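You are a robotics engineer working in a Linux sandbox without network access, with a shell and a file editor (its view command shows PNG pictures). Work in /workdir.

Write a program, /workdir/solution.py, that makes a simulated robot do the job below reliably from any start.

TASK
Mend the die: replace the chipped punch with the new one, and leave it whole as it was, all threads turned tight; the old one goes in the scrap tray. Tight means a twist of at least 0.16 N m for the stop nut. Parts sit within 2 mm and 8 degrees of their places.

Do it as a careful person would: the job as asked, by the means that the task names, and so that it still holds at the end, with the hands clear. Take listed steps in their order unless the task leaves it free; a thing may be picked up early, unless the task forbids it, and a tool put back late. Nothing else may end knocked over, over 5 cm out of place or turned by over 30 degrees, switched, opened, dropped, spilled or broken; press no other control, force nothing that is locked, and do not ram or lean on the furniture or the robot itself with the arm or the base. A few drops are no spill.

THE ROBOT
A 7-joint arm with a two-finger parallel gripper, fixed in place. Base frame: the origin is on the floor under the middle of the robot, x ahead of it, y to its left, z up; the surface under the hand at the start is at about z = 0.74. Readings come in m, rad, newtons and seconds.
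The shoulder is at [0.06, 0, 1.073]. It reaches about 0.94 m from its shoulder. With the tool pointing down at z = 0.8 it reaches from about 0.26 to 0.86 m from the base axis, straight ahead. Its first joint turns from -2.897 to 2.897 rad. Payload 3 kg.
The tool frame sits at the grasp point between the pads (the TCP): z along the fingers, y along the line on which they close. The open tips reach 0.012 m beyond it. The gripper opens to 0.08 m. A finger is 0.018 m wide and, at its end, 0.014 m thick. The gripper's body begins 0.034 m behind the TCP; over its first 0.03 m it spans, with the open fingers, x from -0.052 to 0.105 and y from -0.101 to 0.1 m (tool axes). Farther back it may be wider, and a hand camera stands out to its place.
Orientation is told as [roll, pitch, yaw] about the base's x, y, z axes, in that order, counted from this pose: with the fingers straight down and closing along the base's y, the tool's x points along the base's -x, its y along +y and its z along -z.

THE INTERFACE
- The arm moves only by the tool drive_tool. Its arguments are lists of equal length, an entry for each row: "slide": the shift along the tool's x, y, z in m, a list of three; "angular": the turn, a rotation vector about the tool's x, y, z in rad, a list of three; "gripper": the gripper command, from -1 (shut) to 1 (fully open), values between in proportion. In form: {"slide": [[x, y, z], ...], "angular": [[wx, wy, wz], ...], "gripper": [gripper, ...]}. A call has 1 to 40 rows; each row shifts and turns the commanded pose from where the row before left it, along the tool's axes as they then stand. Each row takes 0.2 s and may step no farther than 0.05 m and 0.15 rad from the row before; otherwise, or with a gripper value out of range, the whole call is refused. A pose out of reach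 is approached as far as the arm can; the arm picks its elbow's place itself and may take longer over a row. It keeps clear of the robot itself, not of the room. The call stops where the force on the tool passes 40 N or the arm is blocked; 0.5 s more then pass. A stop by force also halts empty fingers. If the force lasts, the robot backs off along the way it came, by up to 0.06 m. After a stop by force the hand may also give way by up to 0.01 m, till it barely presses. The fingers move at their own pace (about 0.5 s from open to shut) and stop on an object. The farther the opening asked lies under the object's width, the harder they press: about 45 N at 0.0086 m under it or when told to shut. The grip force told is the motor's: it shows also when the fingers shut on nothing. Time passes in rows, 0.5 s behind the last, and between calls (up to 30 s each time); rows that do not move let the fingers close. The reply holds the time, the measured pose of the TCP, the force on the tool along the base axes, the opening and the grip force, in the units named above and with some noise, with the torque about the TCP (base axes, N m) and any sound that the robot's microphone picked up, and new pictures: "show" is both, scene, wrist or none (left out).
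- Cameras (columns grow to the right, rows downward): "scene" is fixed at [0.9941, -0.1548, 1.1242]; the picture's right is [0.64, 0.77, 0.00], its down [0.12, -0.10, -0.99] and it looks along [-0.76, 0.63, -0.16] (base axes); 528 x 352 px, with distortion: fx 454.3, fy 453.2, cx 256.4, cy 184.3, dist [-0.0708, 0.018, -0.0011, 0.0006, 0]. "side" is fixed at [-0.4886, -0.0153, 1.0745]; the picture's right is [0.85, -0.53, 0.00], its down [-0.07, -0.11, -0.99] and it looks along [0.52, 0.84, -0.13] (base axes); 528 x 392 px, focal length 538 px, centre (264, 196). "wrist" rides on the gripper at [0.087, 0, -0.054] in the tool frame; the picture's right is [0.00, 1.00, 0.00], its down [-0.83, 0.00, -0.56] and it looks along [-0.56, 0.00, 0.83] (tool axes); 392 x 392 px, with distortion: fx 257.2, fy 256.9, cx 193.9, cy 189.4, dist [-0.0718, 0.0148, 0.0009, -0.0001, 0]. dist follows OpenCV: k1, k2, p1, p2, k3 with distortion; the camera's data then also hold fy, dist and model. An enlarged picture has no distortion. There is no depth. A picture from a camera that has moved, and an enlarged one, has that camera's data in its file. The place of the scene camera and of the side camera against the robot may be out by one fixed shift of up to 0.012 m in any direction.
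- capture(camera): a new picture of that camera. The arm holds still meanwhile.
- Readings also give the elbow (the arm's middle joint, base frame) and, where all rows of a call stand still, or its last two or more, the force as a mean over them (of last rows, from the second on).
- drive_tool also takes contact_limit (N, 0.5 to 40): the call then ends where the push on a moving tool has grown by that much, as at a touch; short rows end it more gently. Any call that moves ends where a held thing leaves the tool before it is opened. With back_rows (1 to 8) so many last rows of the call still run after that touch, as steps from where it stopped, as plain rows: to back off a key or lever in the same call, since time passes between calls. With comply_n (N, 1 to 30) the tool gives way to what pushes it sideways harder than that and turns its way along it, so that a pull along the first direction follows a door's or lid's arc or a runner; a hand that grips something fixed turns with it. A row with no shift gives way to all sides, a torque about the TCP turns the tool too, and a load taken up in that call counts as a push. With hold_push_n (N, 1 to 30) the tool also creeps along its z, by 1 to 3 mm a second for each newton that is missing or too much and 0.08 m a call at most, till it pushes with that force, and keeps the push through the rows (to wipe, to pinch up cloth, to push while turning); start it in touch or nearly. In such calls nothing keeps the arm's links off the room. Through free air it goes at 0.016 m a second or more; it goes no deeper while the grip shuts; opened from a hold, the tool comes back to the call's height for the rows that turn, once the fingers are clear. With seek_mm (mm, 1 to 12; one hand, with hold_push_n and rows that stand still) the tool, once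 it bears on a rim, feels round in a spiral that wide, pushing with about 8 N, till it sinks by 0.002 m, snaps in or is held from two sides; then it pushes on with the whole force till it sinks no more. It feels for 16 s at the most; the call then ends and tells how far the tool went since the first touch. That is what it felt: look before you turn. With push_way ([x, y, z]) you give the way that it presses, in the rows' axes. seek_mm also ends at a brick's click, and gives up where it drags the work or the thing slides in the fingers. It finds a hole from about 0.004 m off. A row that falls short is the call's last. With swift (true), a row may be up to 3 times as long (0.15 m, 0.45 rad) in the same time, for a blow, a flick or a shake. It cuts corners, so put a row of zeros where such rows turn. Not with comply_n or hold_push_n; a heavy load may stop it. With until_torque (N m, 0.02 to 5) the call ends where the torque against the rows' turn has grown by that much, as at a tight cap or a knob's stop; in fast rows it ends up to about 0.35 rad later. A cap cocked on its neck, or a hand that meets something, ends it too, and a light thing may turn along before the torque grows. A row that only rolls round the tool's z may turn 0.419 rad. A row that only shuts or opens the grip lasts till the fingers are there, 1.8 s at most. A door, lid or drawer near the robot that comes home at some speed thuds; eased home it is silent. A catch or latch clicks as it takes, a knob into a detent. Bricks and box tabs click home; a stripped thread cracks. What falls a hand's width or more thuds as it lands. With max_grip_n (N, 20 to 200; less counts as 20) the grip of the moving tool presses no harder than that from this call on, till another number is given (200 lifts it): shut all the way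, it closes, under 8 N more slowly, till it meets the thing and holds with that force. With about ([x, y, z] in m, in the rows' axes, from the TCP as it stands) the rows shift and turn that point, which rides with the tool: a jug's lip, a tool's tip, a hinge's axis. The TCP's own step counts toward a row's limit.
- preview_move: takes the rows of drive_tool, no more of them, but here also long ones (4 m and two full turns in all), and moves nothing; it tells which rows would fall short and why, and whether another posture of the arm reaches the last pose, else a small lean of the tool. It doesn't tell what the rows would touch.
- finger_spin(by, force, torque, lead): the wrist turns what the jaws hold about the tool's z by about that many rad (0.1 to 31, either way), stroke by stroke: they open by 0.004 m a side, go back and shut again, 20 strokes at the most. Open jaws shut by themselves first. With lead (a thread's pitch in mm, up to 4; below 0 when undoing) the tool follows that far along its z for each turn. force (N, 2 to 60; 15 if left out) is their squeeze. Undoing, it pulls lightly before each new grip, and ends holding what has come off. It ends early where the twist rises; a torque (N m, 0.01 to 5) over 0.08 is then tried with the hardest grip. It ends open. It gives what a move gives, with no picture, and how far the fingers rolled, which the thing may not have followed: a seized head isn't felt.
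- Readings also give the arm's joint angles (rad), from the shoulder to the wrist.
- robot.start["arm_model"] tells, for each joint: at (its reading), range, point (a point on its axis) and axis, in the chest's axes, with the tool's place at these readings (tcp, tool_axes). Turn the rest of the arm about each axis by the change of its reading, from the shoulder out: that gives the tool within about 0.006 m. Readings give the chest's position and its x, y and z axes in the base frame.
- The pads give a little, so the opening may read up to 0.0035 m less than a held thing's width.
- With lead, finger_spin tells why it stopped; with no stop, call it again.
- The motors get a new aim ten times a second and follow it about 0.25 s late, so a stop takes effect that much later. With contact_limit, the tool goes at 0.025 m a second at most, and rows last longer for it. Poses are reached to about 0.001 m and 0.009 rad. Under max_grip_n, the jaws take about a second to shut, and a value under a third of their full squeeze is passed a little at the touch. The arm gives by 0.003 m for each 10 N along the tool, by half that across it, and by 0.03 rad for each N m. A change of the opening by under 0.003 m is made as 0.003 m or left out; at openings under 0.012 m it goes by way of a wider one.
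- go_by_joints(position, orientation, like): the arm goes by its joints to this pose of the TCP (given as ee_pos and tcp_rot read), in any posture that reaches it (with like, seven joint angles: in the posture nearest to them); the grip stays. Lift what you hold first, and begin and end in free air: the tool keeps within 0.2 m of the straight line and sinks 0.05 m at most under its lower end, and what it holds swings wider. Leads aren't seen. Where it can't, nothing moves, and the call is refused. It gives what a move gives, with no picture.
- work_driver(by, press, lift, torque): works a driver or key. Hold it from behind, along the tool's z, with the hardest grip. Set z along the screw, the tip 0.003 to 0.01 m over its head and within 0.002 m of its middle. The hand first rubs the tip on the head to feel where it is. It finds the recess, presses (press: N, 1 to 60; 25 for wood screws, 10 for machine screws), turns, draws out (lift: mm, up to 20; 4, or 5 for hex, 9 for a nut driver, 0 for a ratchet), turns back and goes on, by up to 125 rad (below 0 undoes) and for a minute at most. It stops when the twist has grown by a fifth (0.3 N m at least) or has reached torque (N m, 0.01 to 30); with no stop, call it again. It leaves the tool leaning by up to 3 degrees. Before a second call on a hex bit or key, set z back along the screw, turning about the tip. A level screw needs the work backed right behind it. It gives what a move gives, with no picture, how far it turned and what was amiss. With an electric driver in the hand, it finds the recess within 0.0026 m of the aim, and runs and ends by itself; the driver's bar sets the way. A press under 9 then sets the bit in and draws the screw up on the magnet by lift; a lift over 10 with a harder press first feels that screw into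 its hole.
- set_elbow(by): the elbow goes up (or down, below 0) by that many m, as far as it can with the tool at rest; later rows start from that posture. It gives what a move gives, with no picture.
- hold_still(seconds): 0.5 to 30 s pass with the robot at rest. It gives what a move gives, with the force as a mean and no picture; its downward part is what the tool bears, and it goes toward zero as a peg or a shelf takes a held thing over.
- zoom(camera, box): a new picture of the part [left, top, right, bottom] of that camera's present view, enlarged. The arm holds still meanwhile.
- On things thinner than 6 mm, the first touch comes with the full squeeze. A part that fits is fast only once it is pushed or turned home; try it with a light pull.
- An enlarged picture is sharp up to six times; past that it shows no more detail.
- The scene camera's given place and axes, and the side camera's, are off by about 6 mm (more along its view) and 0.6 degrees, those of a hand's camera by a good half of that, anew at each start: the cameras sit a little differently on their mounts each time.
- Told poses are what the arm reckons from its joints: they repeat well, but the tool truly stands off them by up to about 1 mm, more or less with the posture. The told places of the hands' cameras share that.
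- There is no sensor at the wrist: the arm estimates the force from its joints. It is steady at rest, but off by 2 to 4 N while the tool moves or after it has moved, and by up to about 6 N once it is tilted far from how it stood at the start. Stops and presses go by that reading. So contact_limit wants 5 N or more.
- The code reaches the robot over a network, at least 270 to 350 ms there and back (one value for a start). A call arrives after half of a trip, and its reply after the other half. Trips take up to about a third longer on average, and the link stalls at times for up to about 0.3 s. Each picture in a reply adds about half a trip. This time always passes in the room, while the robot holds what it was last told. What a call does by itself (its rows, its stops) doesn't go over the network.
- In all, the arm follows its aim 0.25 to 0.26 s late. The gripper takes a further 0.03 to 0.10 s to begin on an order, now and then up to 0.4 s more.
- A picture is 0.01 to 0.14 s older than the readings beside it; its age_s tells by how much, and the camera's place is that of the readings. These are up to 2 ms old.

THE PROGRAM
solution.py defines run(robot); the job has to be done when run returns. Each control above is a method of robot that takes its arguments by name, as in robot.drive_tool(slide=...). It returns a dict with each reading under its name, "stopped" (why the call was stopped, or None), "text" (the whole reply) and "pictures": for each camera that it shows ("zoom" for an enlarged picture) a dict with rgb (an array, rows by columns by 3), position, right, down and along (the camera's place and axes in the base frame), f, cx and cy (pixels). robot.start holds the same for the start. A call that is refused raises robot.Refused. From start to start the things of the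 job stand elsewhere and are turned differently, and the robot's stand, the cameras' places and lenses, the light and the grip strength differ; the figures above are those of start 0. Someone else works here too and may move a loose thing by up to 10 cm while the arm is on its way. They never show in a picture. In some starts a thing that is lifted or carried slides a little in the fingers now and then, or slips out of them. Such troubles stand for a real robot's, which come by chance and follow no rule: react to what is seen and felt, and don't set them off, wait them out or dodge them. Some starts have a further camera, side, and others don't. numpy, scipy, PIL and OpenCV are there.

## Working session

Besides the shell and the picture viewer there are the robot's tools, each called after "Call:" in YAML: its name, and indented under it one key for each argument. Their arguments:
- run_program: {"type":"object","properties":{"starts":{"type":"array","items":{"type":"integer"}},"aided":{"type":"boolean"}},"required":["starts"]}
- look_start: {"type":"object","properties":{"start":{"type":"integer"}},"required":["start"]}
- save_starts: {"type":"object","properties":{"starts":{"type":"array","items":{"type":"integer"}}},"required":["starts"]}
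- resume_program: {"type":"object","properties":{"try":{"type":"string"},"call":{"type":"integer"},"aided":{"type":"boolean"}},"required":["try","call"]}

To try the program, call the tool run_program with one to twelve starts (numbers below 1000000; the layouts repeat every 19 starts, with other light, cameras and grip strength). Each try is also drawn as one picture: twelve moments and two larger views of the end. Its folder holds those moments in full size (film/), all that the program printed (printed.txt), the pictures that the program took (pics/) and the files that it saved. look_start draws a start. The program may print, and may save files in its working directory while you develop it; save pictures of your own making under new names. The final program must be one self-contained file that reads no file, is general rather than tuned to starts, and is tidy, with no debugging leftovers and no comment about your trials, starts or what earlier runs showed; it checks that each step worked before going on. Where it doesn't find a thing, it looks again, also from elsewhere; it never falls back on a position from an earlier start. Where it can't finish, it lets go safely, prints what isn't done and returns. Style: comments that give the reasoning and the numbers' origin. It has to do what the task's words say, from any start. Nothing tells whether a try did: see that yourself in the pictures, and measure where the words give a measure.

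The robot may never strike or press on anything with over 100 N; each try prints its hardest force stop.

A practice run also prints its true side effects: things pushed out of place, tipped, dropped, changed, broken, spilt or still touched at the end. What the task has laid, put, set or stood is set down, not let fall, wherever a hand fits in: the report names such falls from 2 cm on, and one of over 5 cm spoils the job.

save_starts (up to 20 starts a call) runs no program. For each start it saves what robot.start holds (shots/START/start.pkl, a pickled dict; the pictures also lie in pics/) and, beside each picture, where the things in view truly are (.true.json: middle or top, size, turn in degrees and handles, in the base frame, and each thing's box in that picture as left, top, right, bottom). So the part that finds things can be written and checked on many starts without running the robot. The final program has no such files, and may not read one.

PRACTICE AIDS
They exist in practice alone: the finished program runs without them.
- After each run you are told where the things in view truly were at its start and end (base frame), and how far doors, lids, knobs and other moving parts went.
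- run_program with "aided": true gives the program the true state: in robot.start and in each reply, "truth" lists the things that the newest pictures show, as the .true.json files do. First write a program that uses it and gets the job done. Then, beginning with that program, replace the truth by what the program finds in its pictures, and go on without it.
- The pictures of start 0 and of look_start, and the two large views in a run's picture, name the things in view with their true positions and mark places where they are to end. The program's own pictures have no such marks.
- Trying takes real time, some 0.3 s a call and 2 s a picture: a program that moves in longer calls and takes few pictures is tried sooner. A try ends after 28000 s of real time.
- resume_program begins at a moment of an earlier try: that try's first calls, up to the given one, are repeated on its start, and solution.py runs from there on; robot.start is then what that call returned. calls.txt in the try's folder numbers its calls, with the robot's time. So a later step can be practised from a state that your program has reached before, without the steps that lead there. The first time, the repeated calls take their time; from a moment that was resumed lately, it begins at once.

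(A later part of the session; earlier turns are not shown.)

Call:
run_program:
  starts: [304,305,306,307,308,309,310,311,312,313,314,315]

```text
start 304: the program ran to its end; ended at 1381 s after 394 calls; force stops 0; side effects: none; picture: runs/031_start304/film.png
truly, at the start (base frame, m): die ring middle [-0.01, 0.759, 0.769], turned 0.0 degrees; die spring middle [-0.062, 0.759, 0.778], turned 0.0 degrees; die spring middle [0.042, 0.759, 0.778], turned 0.0 degrees; punch plate middle [-0.01, 0.76, 0.803], turned 0.0 degrees; punch middle [0.135, 0.714, 0.758], turned -125.0 degrees; backing pad middle [-0.01, 0.76, 0.824], turned 0.0 degrees; shank plate middle [-0.01, 0.76, 0.847], turned 0.0 degrees; stop nut middle [-0.062, 0.76, 0.847], turned 0.0 degrees; stop nut middle [0.042, 0.76, 0.847], turned 0.0 degrees; chipped punch middle [-0.01, 0.76, 0.804], turned 0.0 degrees; die scrap top [0.325, 0.779, 0.744], turned 0.0 degrees
truly, at the end (base frame, m): die ring middle [-0.01, 0.759, 0.769], turned 0.0 degrees; die spring middle [-0.062, 0.76, 0.778], turned 0.0 degrees; die spring middle [0.042, 0.76, 0.778], turned 0.0 degrees; punch plate middle [-0.01, 0.76, 0.803], turned 0.0 degrees; punch middle [-0.01, 0.76, 0.804], turned -155.0 degrees; backing pad middle [-0.01, 0.76, 0.824], turned -9.0 degrees; shank plate middle [-0.01, 0.759, 0.847], turned 0.0 degrees; stop nut middle [-0.062, 0.76, 0.847], turned 4.0 degrees; stop nut middle [0.042, 0.76, 0.847], turned 172.0 degrees; chipped punch middle [0.325, 0.772, 0.762], turned -50.0 degrees; die scrap top [0.325, 0.78, 0.744], turned 0.0 degrees; punch stand middle [0.18, 0.86, 0.751], turned 0.0 degrees; die leaflet middle [-0.081, 1.024, 0.873], turned 4.0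 degrees; scrap tray middle [0.325, 0.78, 0.755], turned 0.0 degrees
backing pad: it is not where it should be
The left nut is tight: it holds 0.33 N m.
The right nut is tight: it holds 0.30 N m.
The die is mended.

start 305: the program ran to its end; ended at 1316 s after 379 calls; force stops 0; side effects: none; picture: runs/031_start305/film.png
truly, at the start (base frame, m): die ring middle [0.659, 0.21, 0.769], turned -90.0 degrees; die spring middle [0.659, 0.262, 0.778], turned -90.0 degrees; die spring middle [0.659, 0.158, 0.778], turned -90.0 degrees; punch plate middle [0.66, 0.21, 0.803], turned -90.0 degrees; punch middle [0.752, 0.316, 0.758], turned 132.0 degrees; backing pad middle [0.66, 0.21, 0.824], turned -90.0 degrees; shank plate middle [0.66, 0.21, 0.847], turned -90.0 degrees; stop nut middle [0.659, 0.262, 0.847], turned -90.0 degrees; stop nut middle [0.66, 0.158, 0.847], turned -90.0 degrees; chipped punch middle [0.66, 0.21, 0.804], turned -90.0 degrees; die scrap top [0.679, -0.125, 0.744], turned -90.0 degrees
truly, at the end (base frame, m): die ring middle [0.659, 0.21, 0.769], turned -90.0 degrees; die spring middle [0.66, 0.262, 0.778], turned -90.0 degrees; die spring middle [0.66, 0.158, 0.778], turned -90.0 degrees; punch plate middle [0.66, 0.21, 0.803], turned -90.0 degrees; punch middle [0.659, 0.21, 0.804], turned 101.0 degrees; backing pad middle [0.66, 0.21, 0.824], turned -150.0 degrees; shank plate middle [0.66, 0.21, 0.847], turned -90.0 degrees; stop nut middle [0.66, 0.262, 0.847], turned 79.0 degrees; stop nut middle [0.66, 0.158, 0.847], turned 82.0 degrees; chipped punch middle [0.68, -0.125, 0.762], turned -121.0 degrees; die scrap top [0.68, -0.125, 0.744], turned -90.0 degrees; die leaflet middle [0.915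, 0.192, 0.873], turned -88.0 degrees; punch stand middle [0.76, 0.02, 0.751], turned -90.0 degrees; scrap tray middle [0.68, -0.125, 0.755], turned -90.0 degrees
The left nut is tight: it holds 0.38 N m.
The right nut is tight: it holds 0.34 N m.
The die is mended.

start 306: the program ran to its end; ended at 1255 s after 379 calls; force stops 0; side effects: none; picture: runs/031_start306/film.png
truly, at the start (base frame, m): die ring middle [0.659, 0.41, 0.769], turned -90.0 degrees; die spring middle [0.659, 0.462, 0.778], turned -90.0 degrees; die spring middle [0.659, 0.358, 0.778], turned -90.0 degrees; punch plate middle [0.659, 0.41, 0.803], turned -90.0 degrees; punch middle [0.788, 0.33, 0.758], turned -145.0 degrees; backing pad middle [0.659, 0.41, 0.824], turned -90.0 degrees; shank plate middle [0.659, 0.41, 0.847], turned -90.0 degrees; stop nut middle [0.659, 0.462, 0.847], turned -90.0 degrees; stop nut middle [0.659, 0.358, 0.847], turned -90.0 degrees; chipped punch middle [0.659, 0.41, 0.804], turned -90.0 degrees; die scrap top [0.679, 0.075, 0.744], turned -90.0 degrees; scrap tray middle [0.679, 0.075, 0.755], turned -90.0 degrees
truly, at the end (base frame, m): die ring middle [0.659, 0.41, 0.769], turned -90.0 degrees; die spring middle [0.659, 0.462, 0.778], turned -90.0 degrees; die spring middle [0.659, 0.358, 0.778], turned -90.0 degrees; punch plate middle [0.659, 0.41, 0.803], turned -90.0 degrees; punch middle [0.659, 0.41, 0.804], turned 170.0 degrees; shank plate middle [0.66, 0.411, 0.847], turned -90.0 degrees; stop nut middle [0.659, 0.462, 0.847], turned 94.0 degrees; stop nut middle [0.659, 0.358, 0.847], turned 95.0 degrees; chipped punch middle [0.68, 0.076, 0.762], turned -113.0 degrees; die scrap top [0.68, 0.075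, 0.744], turned -90.0 degrees; punch stand middle [0.759, 0.22, 0.751], turned -90.0 degrees; die leaflet middle [0.933, 0.428, 0.873], turned -86.0 degrees; scrap tray middle [0.68, 0.075, 0.755], turned -90.0 degrees
The left nut is tight: it holds 0.27 N m.
The right nut is tight: it holds 0.33 N m.
The die is mended.

start 307: the program ran to its end; ended at 1372 s after 380 calls; force stops 0; side effects: none; picture: runs/031_start307/film.png
truly, at the start (base frame, m): die ring middle [0.65, -0.353, 0.769], turned -135.0 degrees; die spring middle [0.687, -0.316, 0.778], turned -135.0 degrees; die spring middle [0.613, -0.39, 0.778], turned -135.0 degrees; punch plate middle [0.65, -0.353, 0.803], turned -135.0 degrees; punch middle [0.491, -0.442, 0.758], turned 7.0 degrees; backing pad middle [0.65, -0.353, 0.824], turned -135.0 degrees; shank plate middle [0.65, -0.353, 0.847], turned -135.0 degrees; stop nut middle [0.687, -0.316, 0.847], turned -135.0 degrees; stop nut middle [0.613, -0.39, 0.847], turned -135.0 degrees; chipped punch middle [0.65, -0.353, 0.804], turned -135.0 degrees; die scrap top [0.427, -0.604, 0.744], turned -135.0 degrees
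truly, at the end (base frame, m): die ring middle [0.65, -0.353, 0.769], turned -135.0 degrees; die spring middle [0.687, -0.316, 0.778], turned -135.0 degrees; die spring middle [0.613, -0.39, 0.778], turned -135.0 degrees; punch plate middle [0.65, -0.353, 0.803], turned -135.0 degrees; punch middle [0.65, -0.354, 0.804], turned 37.0 degrees; backing pad middle [0.65, -0.353, 0.824], turned -75.0 degrees; shank plate middle [0.65, -0.354, 0.847], turned -135.0 degrees; stop nut middle [0.687, -0.316, 0.847], turned 37.0 degrees; stop nut middle [0.613, -0.39, 0.847], turned -165.0 degrees; chipped punch middle [0.427, -0.604, 0.762], turned -104.0 degrees; die scrap top [0.427, -0.604, 0.744], turned -135.0 degrees; punch stand middle [0.587, -0.558, 0.751], turned -135.0 degrees; die leaflet middle [0.76, -0.62, 0.873], turned -128.0 degrees; scrap tray middle [0.427, -0.604, 0.755], turned -135.0 degrees
The left nut is tight: it holds 0.34 N m.
The right nut is tight: it holds 0.29 N m.
The die is mended.

start 308: the program ran to its end; ended at 1457 s after 453 calls; force stops 0; side effects: none; picture: runs/031_start308/film.png
truly, at the start (base frame, m): die ring middle [0.609, 0.46, 0.769], turned -90.0 degrees; die spring middle [0.609, 0.512, 0.778], turned -90.0 degrees; die spring middle [0.609, 0.408, 0.778], turned -90.0 degrees; punch plate middle [0.61, 0.46, 0.803], turned -90.0 degrees; punch middle [0.724, 0.26, 0.751], turned -76.0 degrees; backing pad middle [0.61, 0.46, 0.824], turned -90.0 degrees; shank plate middle [0.61, 0.46, 0.847], turned -90.0 degrees; stop nut middle [0.609, 0.512, 0.847], turned -90.0 degrees; stop nut middle [0.609, 0.408, 0.847], turned -90.0 degrees; chipped punch middle [0.61, 0.46, 0.804],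 turned -90.0 degrees; die scrap top [0.629, 0.125, 0.744], turned -90.0 degrees
truly, at the end (base frame, m): die ring middle [0.609, 0.46, 0.769], turned -90.0 degrees; die spring middle [0.61, 0.512, 0.778], turned -90.0 degrees; die spring middle [0.61, 0.408, 0.778], turned -90.0 degrees; punch plate middle [0.61, 0.46, 0.803], turned -90.0 degrees; punch middle [0.61, 0.46, 0.804], turned -172.0 degrees; shank plate middle [0.61, 0.46, 0.847], turned -90.0 degrees; stop nut middle [0.61, 0.512, 0.847], turned 76.0 degrees; stop nut middle [0.609, 0.408, 0.847], turned 90.0 degrees; chipped punch middle [0.629, 0.125, 0.762], turned -122.0 degrees; die scrap top [0.63, 0.125, 0.744], turned -90.0 degrees; punch stand middle [0.66, 0.263, 0.751], turned -75.0 degrees; die leaflet middle [0.886, 0.501, 0.873], turned -94.0 degrees; scrap tray middle [0.63, 0.125, 0.755], turned -90.0 degrees
The left nut is tight: it holds 0.27 N m.
The right nut is tight: it holds 0.39 N m.
The die is mended.

start 309: the program ran to its end; ended at 1441 s after 375 calls; force stops 0; side effects: none; picture: runs/031_start309/film.png
truly, at the start (base frame, m): die ring middle [0.659, 0.41, 0.769], turned -90.0 degrees; die spring middle [0.659, 0.462, 0.778], turned -90.0 degrees; die spring middle [0.659, 0.358, 0.778], turned -90.0 degrees; punch plate middle [0.659, 0.41, 0.803], turned -90.0 degrees; punch middle [0.711, 0.365, 0.758], turned -63.0 degrees; backing pad middle [0.659, 0.41, 0.824], turned -90.0 degrees; shank plate middle [0.659, 0.41, 0.847], turned -90.0 degrees; stop nut middle [0.659, 0.462, 0.847], turned -90.0 degrees; stop nut middle [0.659, 0.358, 0.847], turned -90.0 degrees; chipped punch middle [0.659, 0.41, 0.804], turned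 -90.0 degrees; die scrap top [0.641, 0.242, 0.744], turned -14.0 degrees
truly, at the end (base frame, m): die ring middle [0.659, 0.41, 0.769], turned -90.0 degrees; die spring middle [0.659, 0.462, 0.778], turned -90.0 degrees; die spring middle [0.66, 0.358, 0.778], turned -90.0 degrees; punch plate middle [0.659, 0.41, 0.803], turned -90.0 degrees; punch middle [0.659, 0.41, 0.804], turned -16.0 degrees; shank plate middle [0.66, 0.41, 0.847], turned -90.0 degrees; stop nut middle [0.659, 0.462, 0.847], turned 93.0 degrees; stop nut middle [0.659, 0.358, 0.847], turned 57.0 degrees; chipped punch middle [0.645, 0.246, 0.762], turned -68.0 degrees; die scrap top [0.641, 0.242, 0.744], turned -14.0 degrees; scrap tray middle [0.641, 0.242, 0.755], turned -14.0 degrees; die leaflet middle [0.897, 0.361, 0.873], turned -90.0 degrees; punch stand middle [0.759, 0.22, 0.751], turned -90.0 degrees
The left nut is tight: it holds 0.29 N m.
The right nut is tight: it holds 0.19 N m.
The die is mended.

start 310: the program ran to its end; ended at 1287 s after 368 calls; force stops 0; side effects: none; picture: runs/031_start310/film.png
truly, at the start (base frame, m): die ring middle [0.459, 0.615, 0.769], turned -45.0 degrees; die spring middle [0.422, 0.652, 0.778], turned -45.0 degrees; die spring middle [0.496, 0.578, 0.778], turned -45.0 degrees; punch plate middle [0.459, 0.615, 0.803], turned -45.0 degrees; punch middle [0.648, 0.47, 0.758], turned -62.0 degrees; backing pad middle [0.459, 0.615, 0.824], turned -45.0 degrees; shank plate middle [0.459, 0.615, 0.847], turned -45.0 degrees; stop nut middle [0.422, 0.652, 0.847], turned -45.0 degrees; stop nut middle [0.496, 0.578, 0.847], turned -45.0 degrees; chipped punch middle [0.459, 0.615, 0.804], turned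 -45.0 degrees; die scrap top [0.71, 0.392, 0.744], turned -45.0 degrees; scrap tray middle [0.71, 0.392, 0.755], turned -45.0 degrees
truly, at the end (base frame, m): die ring middle [0.459, 0.615, 0.769], turned -45.0 degrees; die spring middle [0.422, 0.652, 0.778], turned -45.0 degrees; die spring middle [0.496, 0.578, 0.778], turned -45.0 degrees; punch plate middle [0.459, 0.615, 0.803], turned -45.0 degrees; punch middle [0.459, 0.615, 0.804], turned -91.0 degrees; backing pad middle [0.46, 0.615, 0.824], turned -106.0 degrees; shank plate middle [0.459, 0.615, 0.847], turned -45.0 degrees; stop nut middle [0.422, 0.652, 0.847], turned 165.0 degrees; stop nut middle [0.496, 0.578, 0.847], turned 137.0 degrees; chipped punch middle [0.711, 0.393, 0.762], turned -74.0 degrees; die scrap top [0.71, 0.392, 0.744], turned -45.0 degrees; die leaflet middle [0.502, 0.825, 0.873], turned -45.0 degrees; punch stand middle [0.664, 0.551, 0.751], turned -45.0 degrees; scrap tray middle [0.71, 0.392, 0.755], turned -45.0 degrees
The left nut is tight: it holds 0.33 N m.
The right nut is tight: it holds 0.35 N m.
The die is mended.

start 311: the program ran to its end; ended at 1525 s after 431 calls; force stops 0; side effects: none; picture: runs/031_start311/film.png
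truly, at the start (base frame, m): die ring middle [0.759, 0.21, 0.769], turned -90.0 degrees; die spring middle [0.759, 0.262, 0.778], turned -90.0 degrees; die spring middle [0.759, 0.158, 0.778], turned -90.0 degrees; punch plate middle [0.76, 0.21, 0.803], turned -90.0 degrees; punch middle [0.86, 0.252, 0.758], turned 110.0 degrees; backing pad middle [0.76, 0.21, 0.824], turned -90.0 degrees; shank plate middle [0.76, 0.21, 0.847], turned -90.0 degrees; stop nut middle [0.76, 0.262, 0.847], turned -90.0 degrees; stop nut middle [0.76, 0.158, 0.847], turned -90.0 degrees; chipped punch middle [0.76, 0.21, 0.804], turned -90.0 degrees; die scrap top [0.735, 0.039, 0.744], turned -39.0 degrees
truly, at the end (base frame, m): die ring middle [0.759, 0.21, 0.769], turned -90.0 degrees; die spring middle [0.76, 0.262, 0.778], turned -90.0 degrees; die spring middle [0.76, 0.158, 0.778], turned -90.0 degrees; punch plate middle [0.76, 0.21, 0.803], turned -90.0 degrees; punch middle [0.76, 0.21, 0.804], turned -115.0 degrees; backing pad middle [0.76, 0.21, 0.824], turned -90.0 degrees; shank plate middle [0.76, 0.21, 0.847], turned -90.0 degrees; stop nut middle [0.759, 0.262, 0.847], turned -87.0 degrees; stop nut middle [0.759, 0.158, 0.847], turned 92.0 degrees; chipped punch middle [0.734, 0.039, 0.762], turned -117.0 degrees; die scrap top [0.735, 0.039, 0.744], turned -39.0 degrees; scrap tray middle [0.735, 0.039, 0.755], turned -39.0 degrees; die leaflet middle [1.011, 0.177, 0.873], turned -90.0 degrees; punch stand middle [0.86, 0.02, 0.751], turned -90.0 degrees
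The left nut is tight: it holds 0.30 N m.
The right nut is tight: it holds 0.27 N m.
The die is mended.

start 312: the program ran to its end; ended at 1426 s after 452 calls; force stops 0; side effects: none; picture: runs/031_start312/film.png
truly, at the start (base frame, m): die ring middle [0.659, 0.21, 0.769], turned -90.0 degrees; die spring middle [0.659, 0.262, 0.778], turned -90.0 degrees; die spring middle [0.659, 0.158, 0.778], turned -90.0 degrees; punch plate middle [0.659, 0.21, 0.803], turned -90.0 degrees; punch middle [0.732, 0.353, 0.758], turned -97.0 degrees; backing pad middle [0.659, 0.21, 0.824], turned -90.0 degrees; shank plate middle [0.659, 0.21, 0.847], turned -90.0 degrees; stop nut middle [0.659, 0.262, 0.847], turned -90.0 degrees; stop nut middle [0.659, 0.158, 0.847], turned -90.0 degrees; chipped punch middle [0.659, 0.21, 0.804], turned -90.0 degrees; die scrap top [0.68, -0.125, 0.744], turned -90.0 degrees; scrap tray middle [0.68, -0.125, 0.755], turned -90.0 degrees
truly, at the end (base frame, m): die ring middle [0.659, 0.21, 0.769], turned -90.0 degrees; die spring middle [0.66, 0.262, 0.778], turned -90.0 degrees; die spring middle [0.66, 0.158, 0.778], turned -90.0 degrees; punch plate middle [0.659, 0.21, 0.803], turned -90.0 degrees; punch middle [0.659, 0.21, 0.804], turned -70.0 degrees; backing pad middle [0.66, 0.21, 0.824], turned 38.0 degrees; shank plate middle [0.66, 0.21, 0.847], turned -90.0 degrees; stop nut middle [0.659, 0.262, 0.847], turned 80.0 degrees; stop nut middle [0.659, 0.158, 0.847], turned 84.0 degrees; chipped punch middle [0.679, -0.123, 0.756], turned -110.0 degrees; die scrap top [0.68, -0.125, 0.744], turned -90.0 degrees; die leaflet middle [0.899, 0.227, 0.873], turned -91.0 degrees; punch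 stand middle [0.759, 0.02, 0.751], turned -90.0 degrees; scrap tray middle [0.68, -0.125, 0.755], turned -90.0 degrees
chipped punch: stopped in row 5: the held thing left the tool; the commanded pose is now the measured one
new punch: it stopped 2.1 mm above its place
backing pad: it stopped 3.1 mm above its place
shank plate: stopped in row 4: the held thing left the tool; the commanded pose is now the measured one
The left nut is tight: it holds 0.26 N m.
The right nut is tight: it holds 0.24 N m.
The die is mended.

start 313: the program ran to its end; ended at 1476 s after 427 calls; force stops 0; side effects: none; picture: runs/031_start313/film.png
truly, at the start (base frame, m): die ring middle [0.759, 0.31, 0.769], turned -90.0 degrees; die spring middle [0.759, 0.362, 0.778], turned -90.0 degrees; die spring middle [0.759, 0.258, 0.778], turned -90.0 degrees; punch plate middle [0.759, 0.31, 0.803], turned -90.0 degrees; punch middle [0.654, 0.197, 0.758], turned 157.0 degrees; backing pad middle [0.759, 0.31, 0.824], turned -90.0 degrees; shank plate middle [0.759, 0.31, 0.847], turned -90.0 degrees; stop nut middle [0.759, 0.362, 0.847], turned -90.0 degrees; stop nut middle [0.759, 0.258, 0.847], turned -90.0 degrees; chipped punch middle [0.759, 0.31, 0.804], turned -90.0 degrees; die scrap top [0.78, -0.025, 0.744], turned -90.0 degrees
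truly, at the end (base frame, m): die ring middle [0.759, 0.31, 0.769], turned -90.0 degrees; die spring middle [0.759, 0.362, 0.778], turned -90.0 degrees; die spring middle [0.759, 0.258, 0.778], turned -90.0 degrees; punch plate middle [0.759, 0.31, 0.803], turned -90.0 degrees; punch middle [0.759, 0.31, 0.804], turned 127.0 degrees; backing pad middle [0.76, 0.31, 0.824], turned -150.0 degrees; shank plate middle [0.76, 0.31, 0.847], turned -90.0 degrees; stop nut middle [0.759, 0.362, 0.847], turned -118.0 degrees; stop nut middle [0.759, 0.258, 0.847], turned 78.0 degrees; chipped punch middle [0.78, -0.02, 0.762], turned -126.0 degrees; die scrap top [0.78, -0.025, 0.744], turned -90.0 degrees; punch stand middle [0.859, 0.12, 0.751], turned -90.0 degrees; die leaflet middle [1.033, 0.225, 0.873], turned -96.0 degrees; scrap tray middle [0.78, -0.025, 0.755], turned -90.0 degrees
The left nut is tight: it holds 0.31 N m.
right nut: stopped in row 7: the held thing left the tool; the commanded pose is now the measured one
The right nut is tight: it holds 0.27 N m.
The die is mended.

start 314: the program ran to its end; ended at 2120 s after 468 calls; force stops 0; side effects: none; picture: runs/031_start314/film.png
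truly, at the start (base frame, m): die ring middle [0.609, 0.36, 0.769], turned -90.0 degrees; die spring middle [0.609, 0.412, 0.778], turned -90.0 degrees; die spring middle [0.609, 0.308, 0.778], turned -90.0 degrees; punch plate middle [0.609, 0.36, 0.803], turned -90.0 degrees; punch middle [0.707, 0.357, 0.758], turned 60.0 degrees; backing pad middle [0.609, 0.36, 0.824], turned -90.0 degrees; shank plate middle [0.609, 0.36, 0.847], turned -90.0 degrees; stop nut middle [0.609, 0.412, 0.847], turned -90.0 degrees; stop nut middle [0.609, 0.308, 0.847], turned -90.0 degrees; chipped punch middle [0.609, 0.36, 0.804], turned -90.0 degrees; die scrap top [0.629, 0.025, 0.744], turned -90.0 degrees; scrap tray middle [0.629, 0.025, 0.755], turned -90.0 degrees
truly, at the end (base frame, m): die ring middle [0.609, 0.36, 0.769], turned -90.0 degrees; die spring middle [0.609, 0.412, 0.778], turned -90.0 degrees; die spring middle [0.609, 0.308, 0.778], turned -90.0 degrees; punch plate middle [0.61, 0.36, 0.803], turned -90.0 degrees; punch middle [0.675, 0.269, 0.752], turned 24.0 degrees; backing pad middle [0.5, 0.5, 0.746], turned -129.0 degrees; shank plate middle [0.5, 0.22, 0.757], turned -90.0 degrees; stop nut middle [0.499, 0.36, 0.747], turned 89.0 degrees; stop nut middle [0.499, 0.43, 0.747], turned -85.0 degrees; chipped punch middle [0.629, 0.025, 0.762], turned -117.0 degrees; die scrap top [0.63, 0.025, 0.744], turned -90.0 degrees; punch stand middle [0.709, 0.17, 0.751], turned -90.0 degrees; die leaflet middle [0.862, 0.262, 0.873], turned -94.0 degrees; scrap tray middle [0.63, 0.025, 0.755], turned -90.0 degrees
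new punch: it is not where it should be
new punch: there is no room to grip it
new punch: there is no room to grip it
new punch: there is no room to grip it
new punch: there is no room to grip it
new punch: there is no room to grip it
new punch: there is no room to grip it
new punch: there is no room to grip it
new punch: there is no room to grip it
new punch: there is no room to grip it
new punch: there is no room to grip it
new punch: there is no room to grip it
Stopped: the new punch would not go to its place. Not done: fit the new punch; fit the backing pad; fit the shank plate; screw the left nut tight; screw the right nut tight; check the tray; check the die.

start 315: the program ran to its end; ended at 1442 s after 385 calls; force stops 0; side effects: none; picture: runs/031_start315/film.png
truly, at the start (base frame, m): die ring middle [0.659, -0.09, 0.769], turned -90.0 degrees; die spring middle [0.659, -0.038, 0.778], turned -90.0 degrees; die spring middle [0.659, -0.142, 0.778], turned -90.0 degrees; punch plate middle [0.66, -0.09, 0.803], turned -90.0 degrees; punch middle [0.685, 0.013, 0.758], turned 103.0 degrees; backing pad middle [0.66, -0.09, 0.824], turned -90.0 degrees; shank plate middle [0.66, -0.09, 0.847], turned -90.0 degrees; stop nut middle [0.66, -0.038, 0.847], turned -90.0 degrees; stop nut middle [0.66, -0.142, 0.847], turned -90.0 degrees; chipped punch middle [0.66, -0.09, 0.804], turned -90.0 degrees; die scrap top [0.679, -0.425, 0.744], turned -90.0 degrees
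truly, at the end (base frame, m): die ring middle [0.659, -0.09, 0.769], turned -90.0 degrees; die spring middle [0.66, -0.038, 0.778], turned -90.0 degrees; die spring middle [0.66, -0.142, 0.778], turned -90.0 degrees; punch plate middle [0.659, -0.09, 0.803], turned -90.0 degrees; backing pad middle [0.66, -0.09, 0.824], turned -90.0 degrees; shank plate middle [0.66, -0.09, 0.847], turned -90.0 degrees; stop nut middle [0.659, -0.038, 0.847], turned -102.0 degrees; stop nut middle [0.66, -0.142, 0.847], turned -47.0 degrees; chipped punch middle [0.68, -0.424, 0.762], turned -124.0 degrees; die scrap top [0.68, -0.425, 0.744], turned -90.0 degrees; punch stand middle [0.76, -0.28, 0.751], turned -90.0 degrees; die leaflet middle [0.941, -0.098, 0.873], turned -88.0 degrees; scrap tray middle [0.68, -0.425, 0.755], turned -90.0 degrees
The left nut is tight: it holds 0.26 N m.
The right nut is tight: it holds 0.27 N m.
The die is mended.
```

View /workdir/runs/031_start314/film.png

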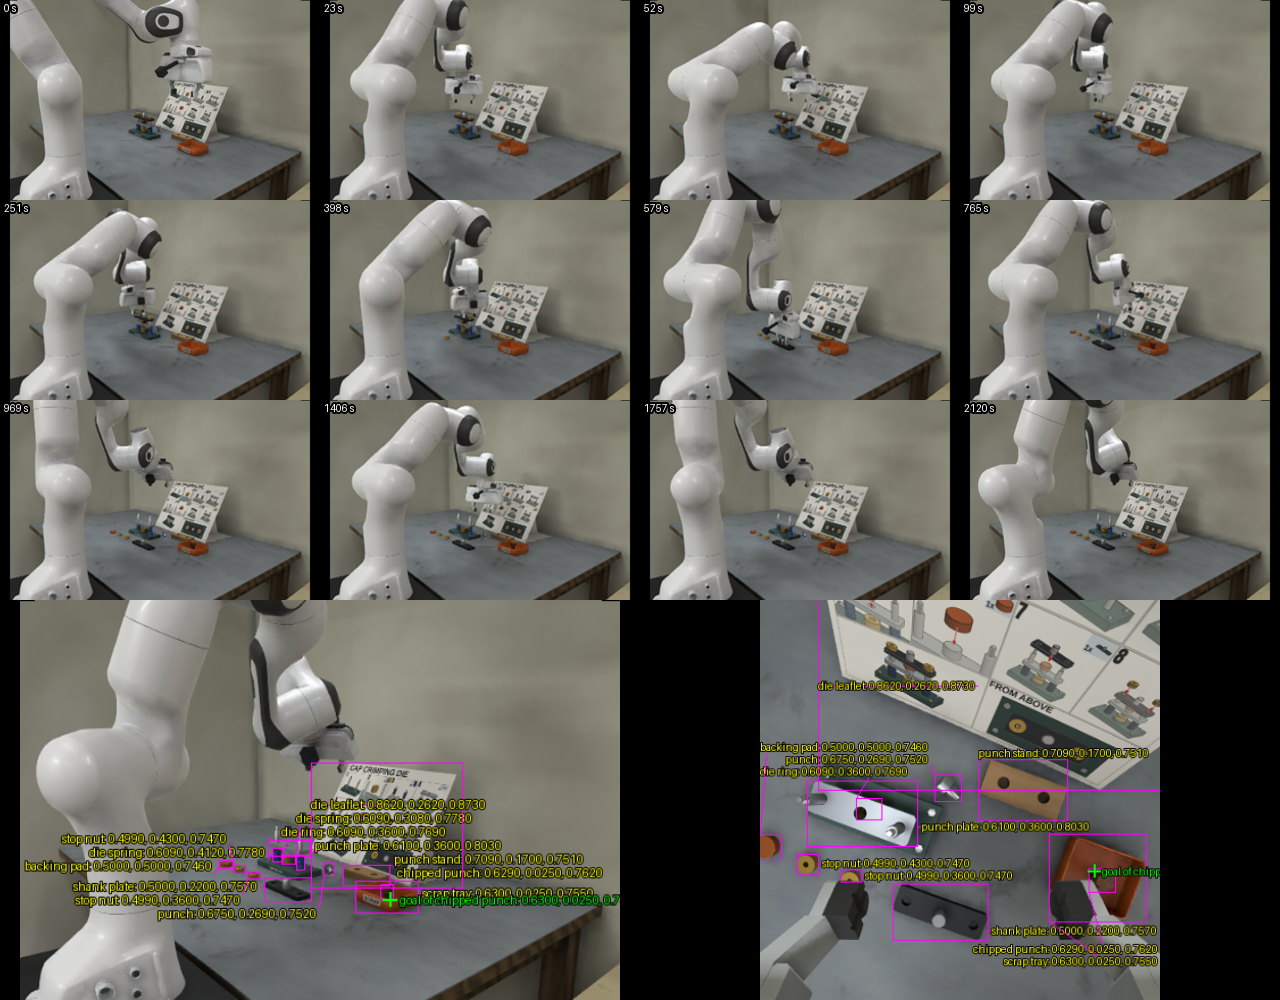

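```bash
cd /workdir && ls runs/031_start314/pics | grep zoom.png | tr '\n' ' '; sed -n '1,3p' runs/031_start314/calls.txt | cut -c1-300; sed -n '195,240p' runs/031_start314/calls.txt | cut -c1-160
```

```text
005_zoom.png 006_zoom.png 011_zoom.png 017_zoom.png 023_zoom.png 028_zoom.png 033_zoom.png 037_zoom.png 044_zoom.png 051_zoom.png 055_zoom.png 060_zoom.png 065_zoom.png 071_zoom.png 079_zoom.png 083_zoom.png 088_zoom.png 091_zoom.png 094_zoom.png 097_zoom.png 102_zoom.png 108_zoom.png 114_zoom.png 118_zoom.png 123_zoom.png 126_zoom.png 129_zoom.png 131_zoom.png 136_zoom.png 142_zoom.png 145_zoom.png 148_zoom.png 151_zoom.png 153_zoom.png 159_zoom.png 164_zoom.png 167_zoom.png 170_zoom.png 173_zoom.png 175_zoom.png 181_zoom.png 186_zoom.png 189_zoom.png 192_zoom.png 195_zoom.png 197_zoom.png 203_zoom.png 208_zoom.png 215_zoom.png 221_zoom.png 226_zoom.png 232_zoom.png 238_zoom.png 243_zoom.png 249_zoom.png 254_zoom.png 261_zoom.png 266_zoom.png 272_zoom.png 277_zoom.png 283_zoom.png 289_zoom.png 295_zoom.png 300_zoom.png 306_zoom.png 311_zoom.png 317_zoom.png 323_zoom.png 328_zoom.png 333_zoom.png 339_zoom.png 345_zoom.png 350_zoom.png 356_zoom.png 361_zoom.png 366_zoom.png 373_zoom.png 378_zoom.png 383_zoom.png 389_zoom.png 394_zoom.png 400_zoom.png 406_zoom.png 411_zoom.png 416_zoom.png 421_zoom.png 428_zoom.png 433_zoom.png 438_zoom.png 444_zoom.png 449_zoom.png 455_zoom.png 460_zoom.png 466_zoom.png 471_zoom.png 476_zoom.png 482_zoom.png 488_zoom.png 493_zoom.png 498_zoom.png 503_zoom.png 510_zoom.png 515_zoom.png 1 0.5 s preview_move
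2 0.8 s preview_move
3 5.0 s drive_tool
195 715.8 s drive_tool
196 717.4 s drive_tool
197 717.8 s zoom
198 727.2 s preview_move
199 728.6 s drive_tool
200 728.9 s preview_move
201 732.6 s drive_tool
202 734.2 s drive_tool
203 734.6 s zoom
204 765.0 s preview_move
205 766.4 s drive_tool
206 766.8 s preview_move
207 770.8 s drive_tool
208 771.1 s zoom
209 777.6 s preview_move
210 777.9 s preview_move
211 784.3 s drive_tool
212 786.0 s drive_tool
213 786.3 s zoom
214 816.7 s preview_move
215 818.2 s drive_tool
216 818.5 s preview_move
217 824.9 s drive_tool
218 825.2 s zoom
219 828.2 s preview_move
220 828.6 s preview_move
221 835.0 s drive_tool
222 836.7 s drive_tool
223 837.0 s zoom
224 867.4 s preview_move
225 868.8 s drive_tool
226 869.2 s preview_move
227 872.8 s drive_tool
228 874.4 s drive_tool
229 874.8 s zoom
230 905.2 s preview_move
231 906.7 s drive_tool
232 907.0 s preview_move
233 911.1 s drive_tool
234 911.4 s zoom
235 917.5 s preview_move
236 917.8 s preview_move
237 924.2 s drive_tool
238 925.8 s drive_tool
239 926.1 s zoom
240 956.7 s preview_move
```

```bash
cd /workdir && python - <<'E'
import cv2,numpy as np
ims=[]
for n in (44,51,88,123,148,170,189,192,197,203,208,215,221,226,232,238,243,249):
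    im=cv2.resize(cv2.imread(f'runs/031_start314/pics/{n:03d}_zoom.png'),(260,260),interpolation=cv2.INTER_AREA); cv2.putText(im,str(n),(3,16),0,0.55,(0,255,255),1); ims.append(im)
cv2.imwrite('pics/s314.png',np.vstack([np.hstack(ims[i:i+6]) for i in range(0,18,6)]))
E
```

```text
(no output)
```

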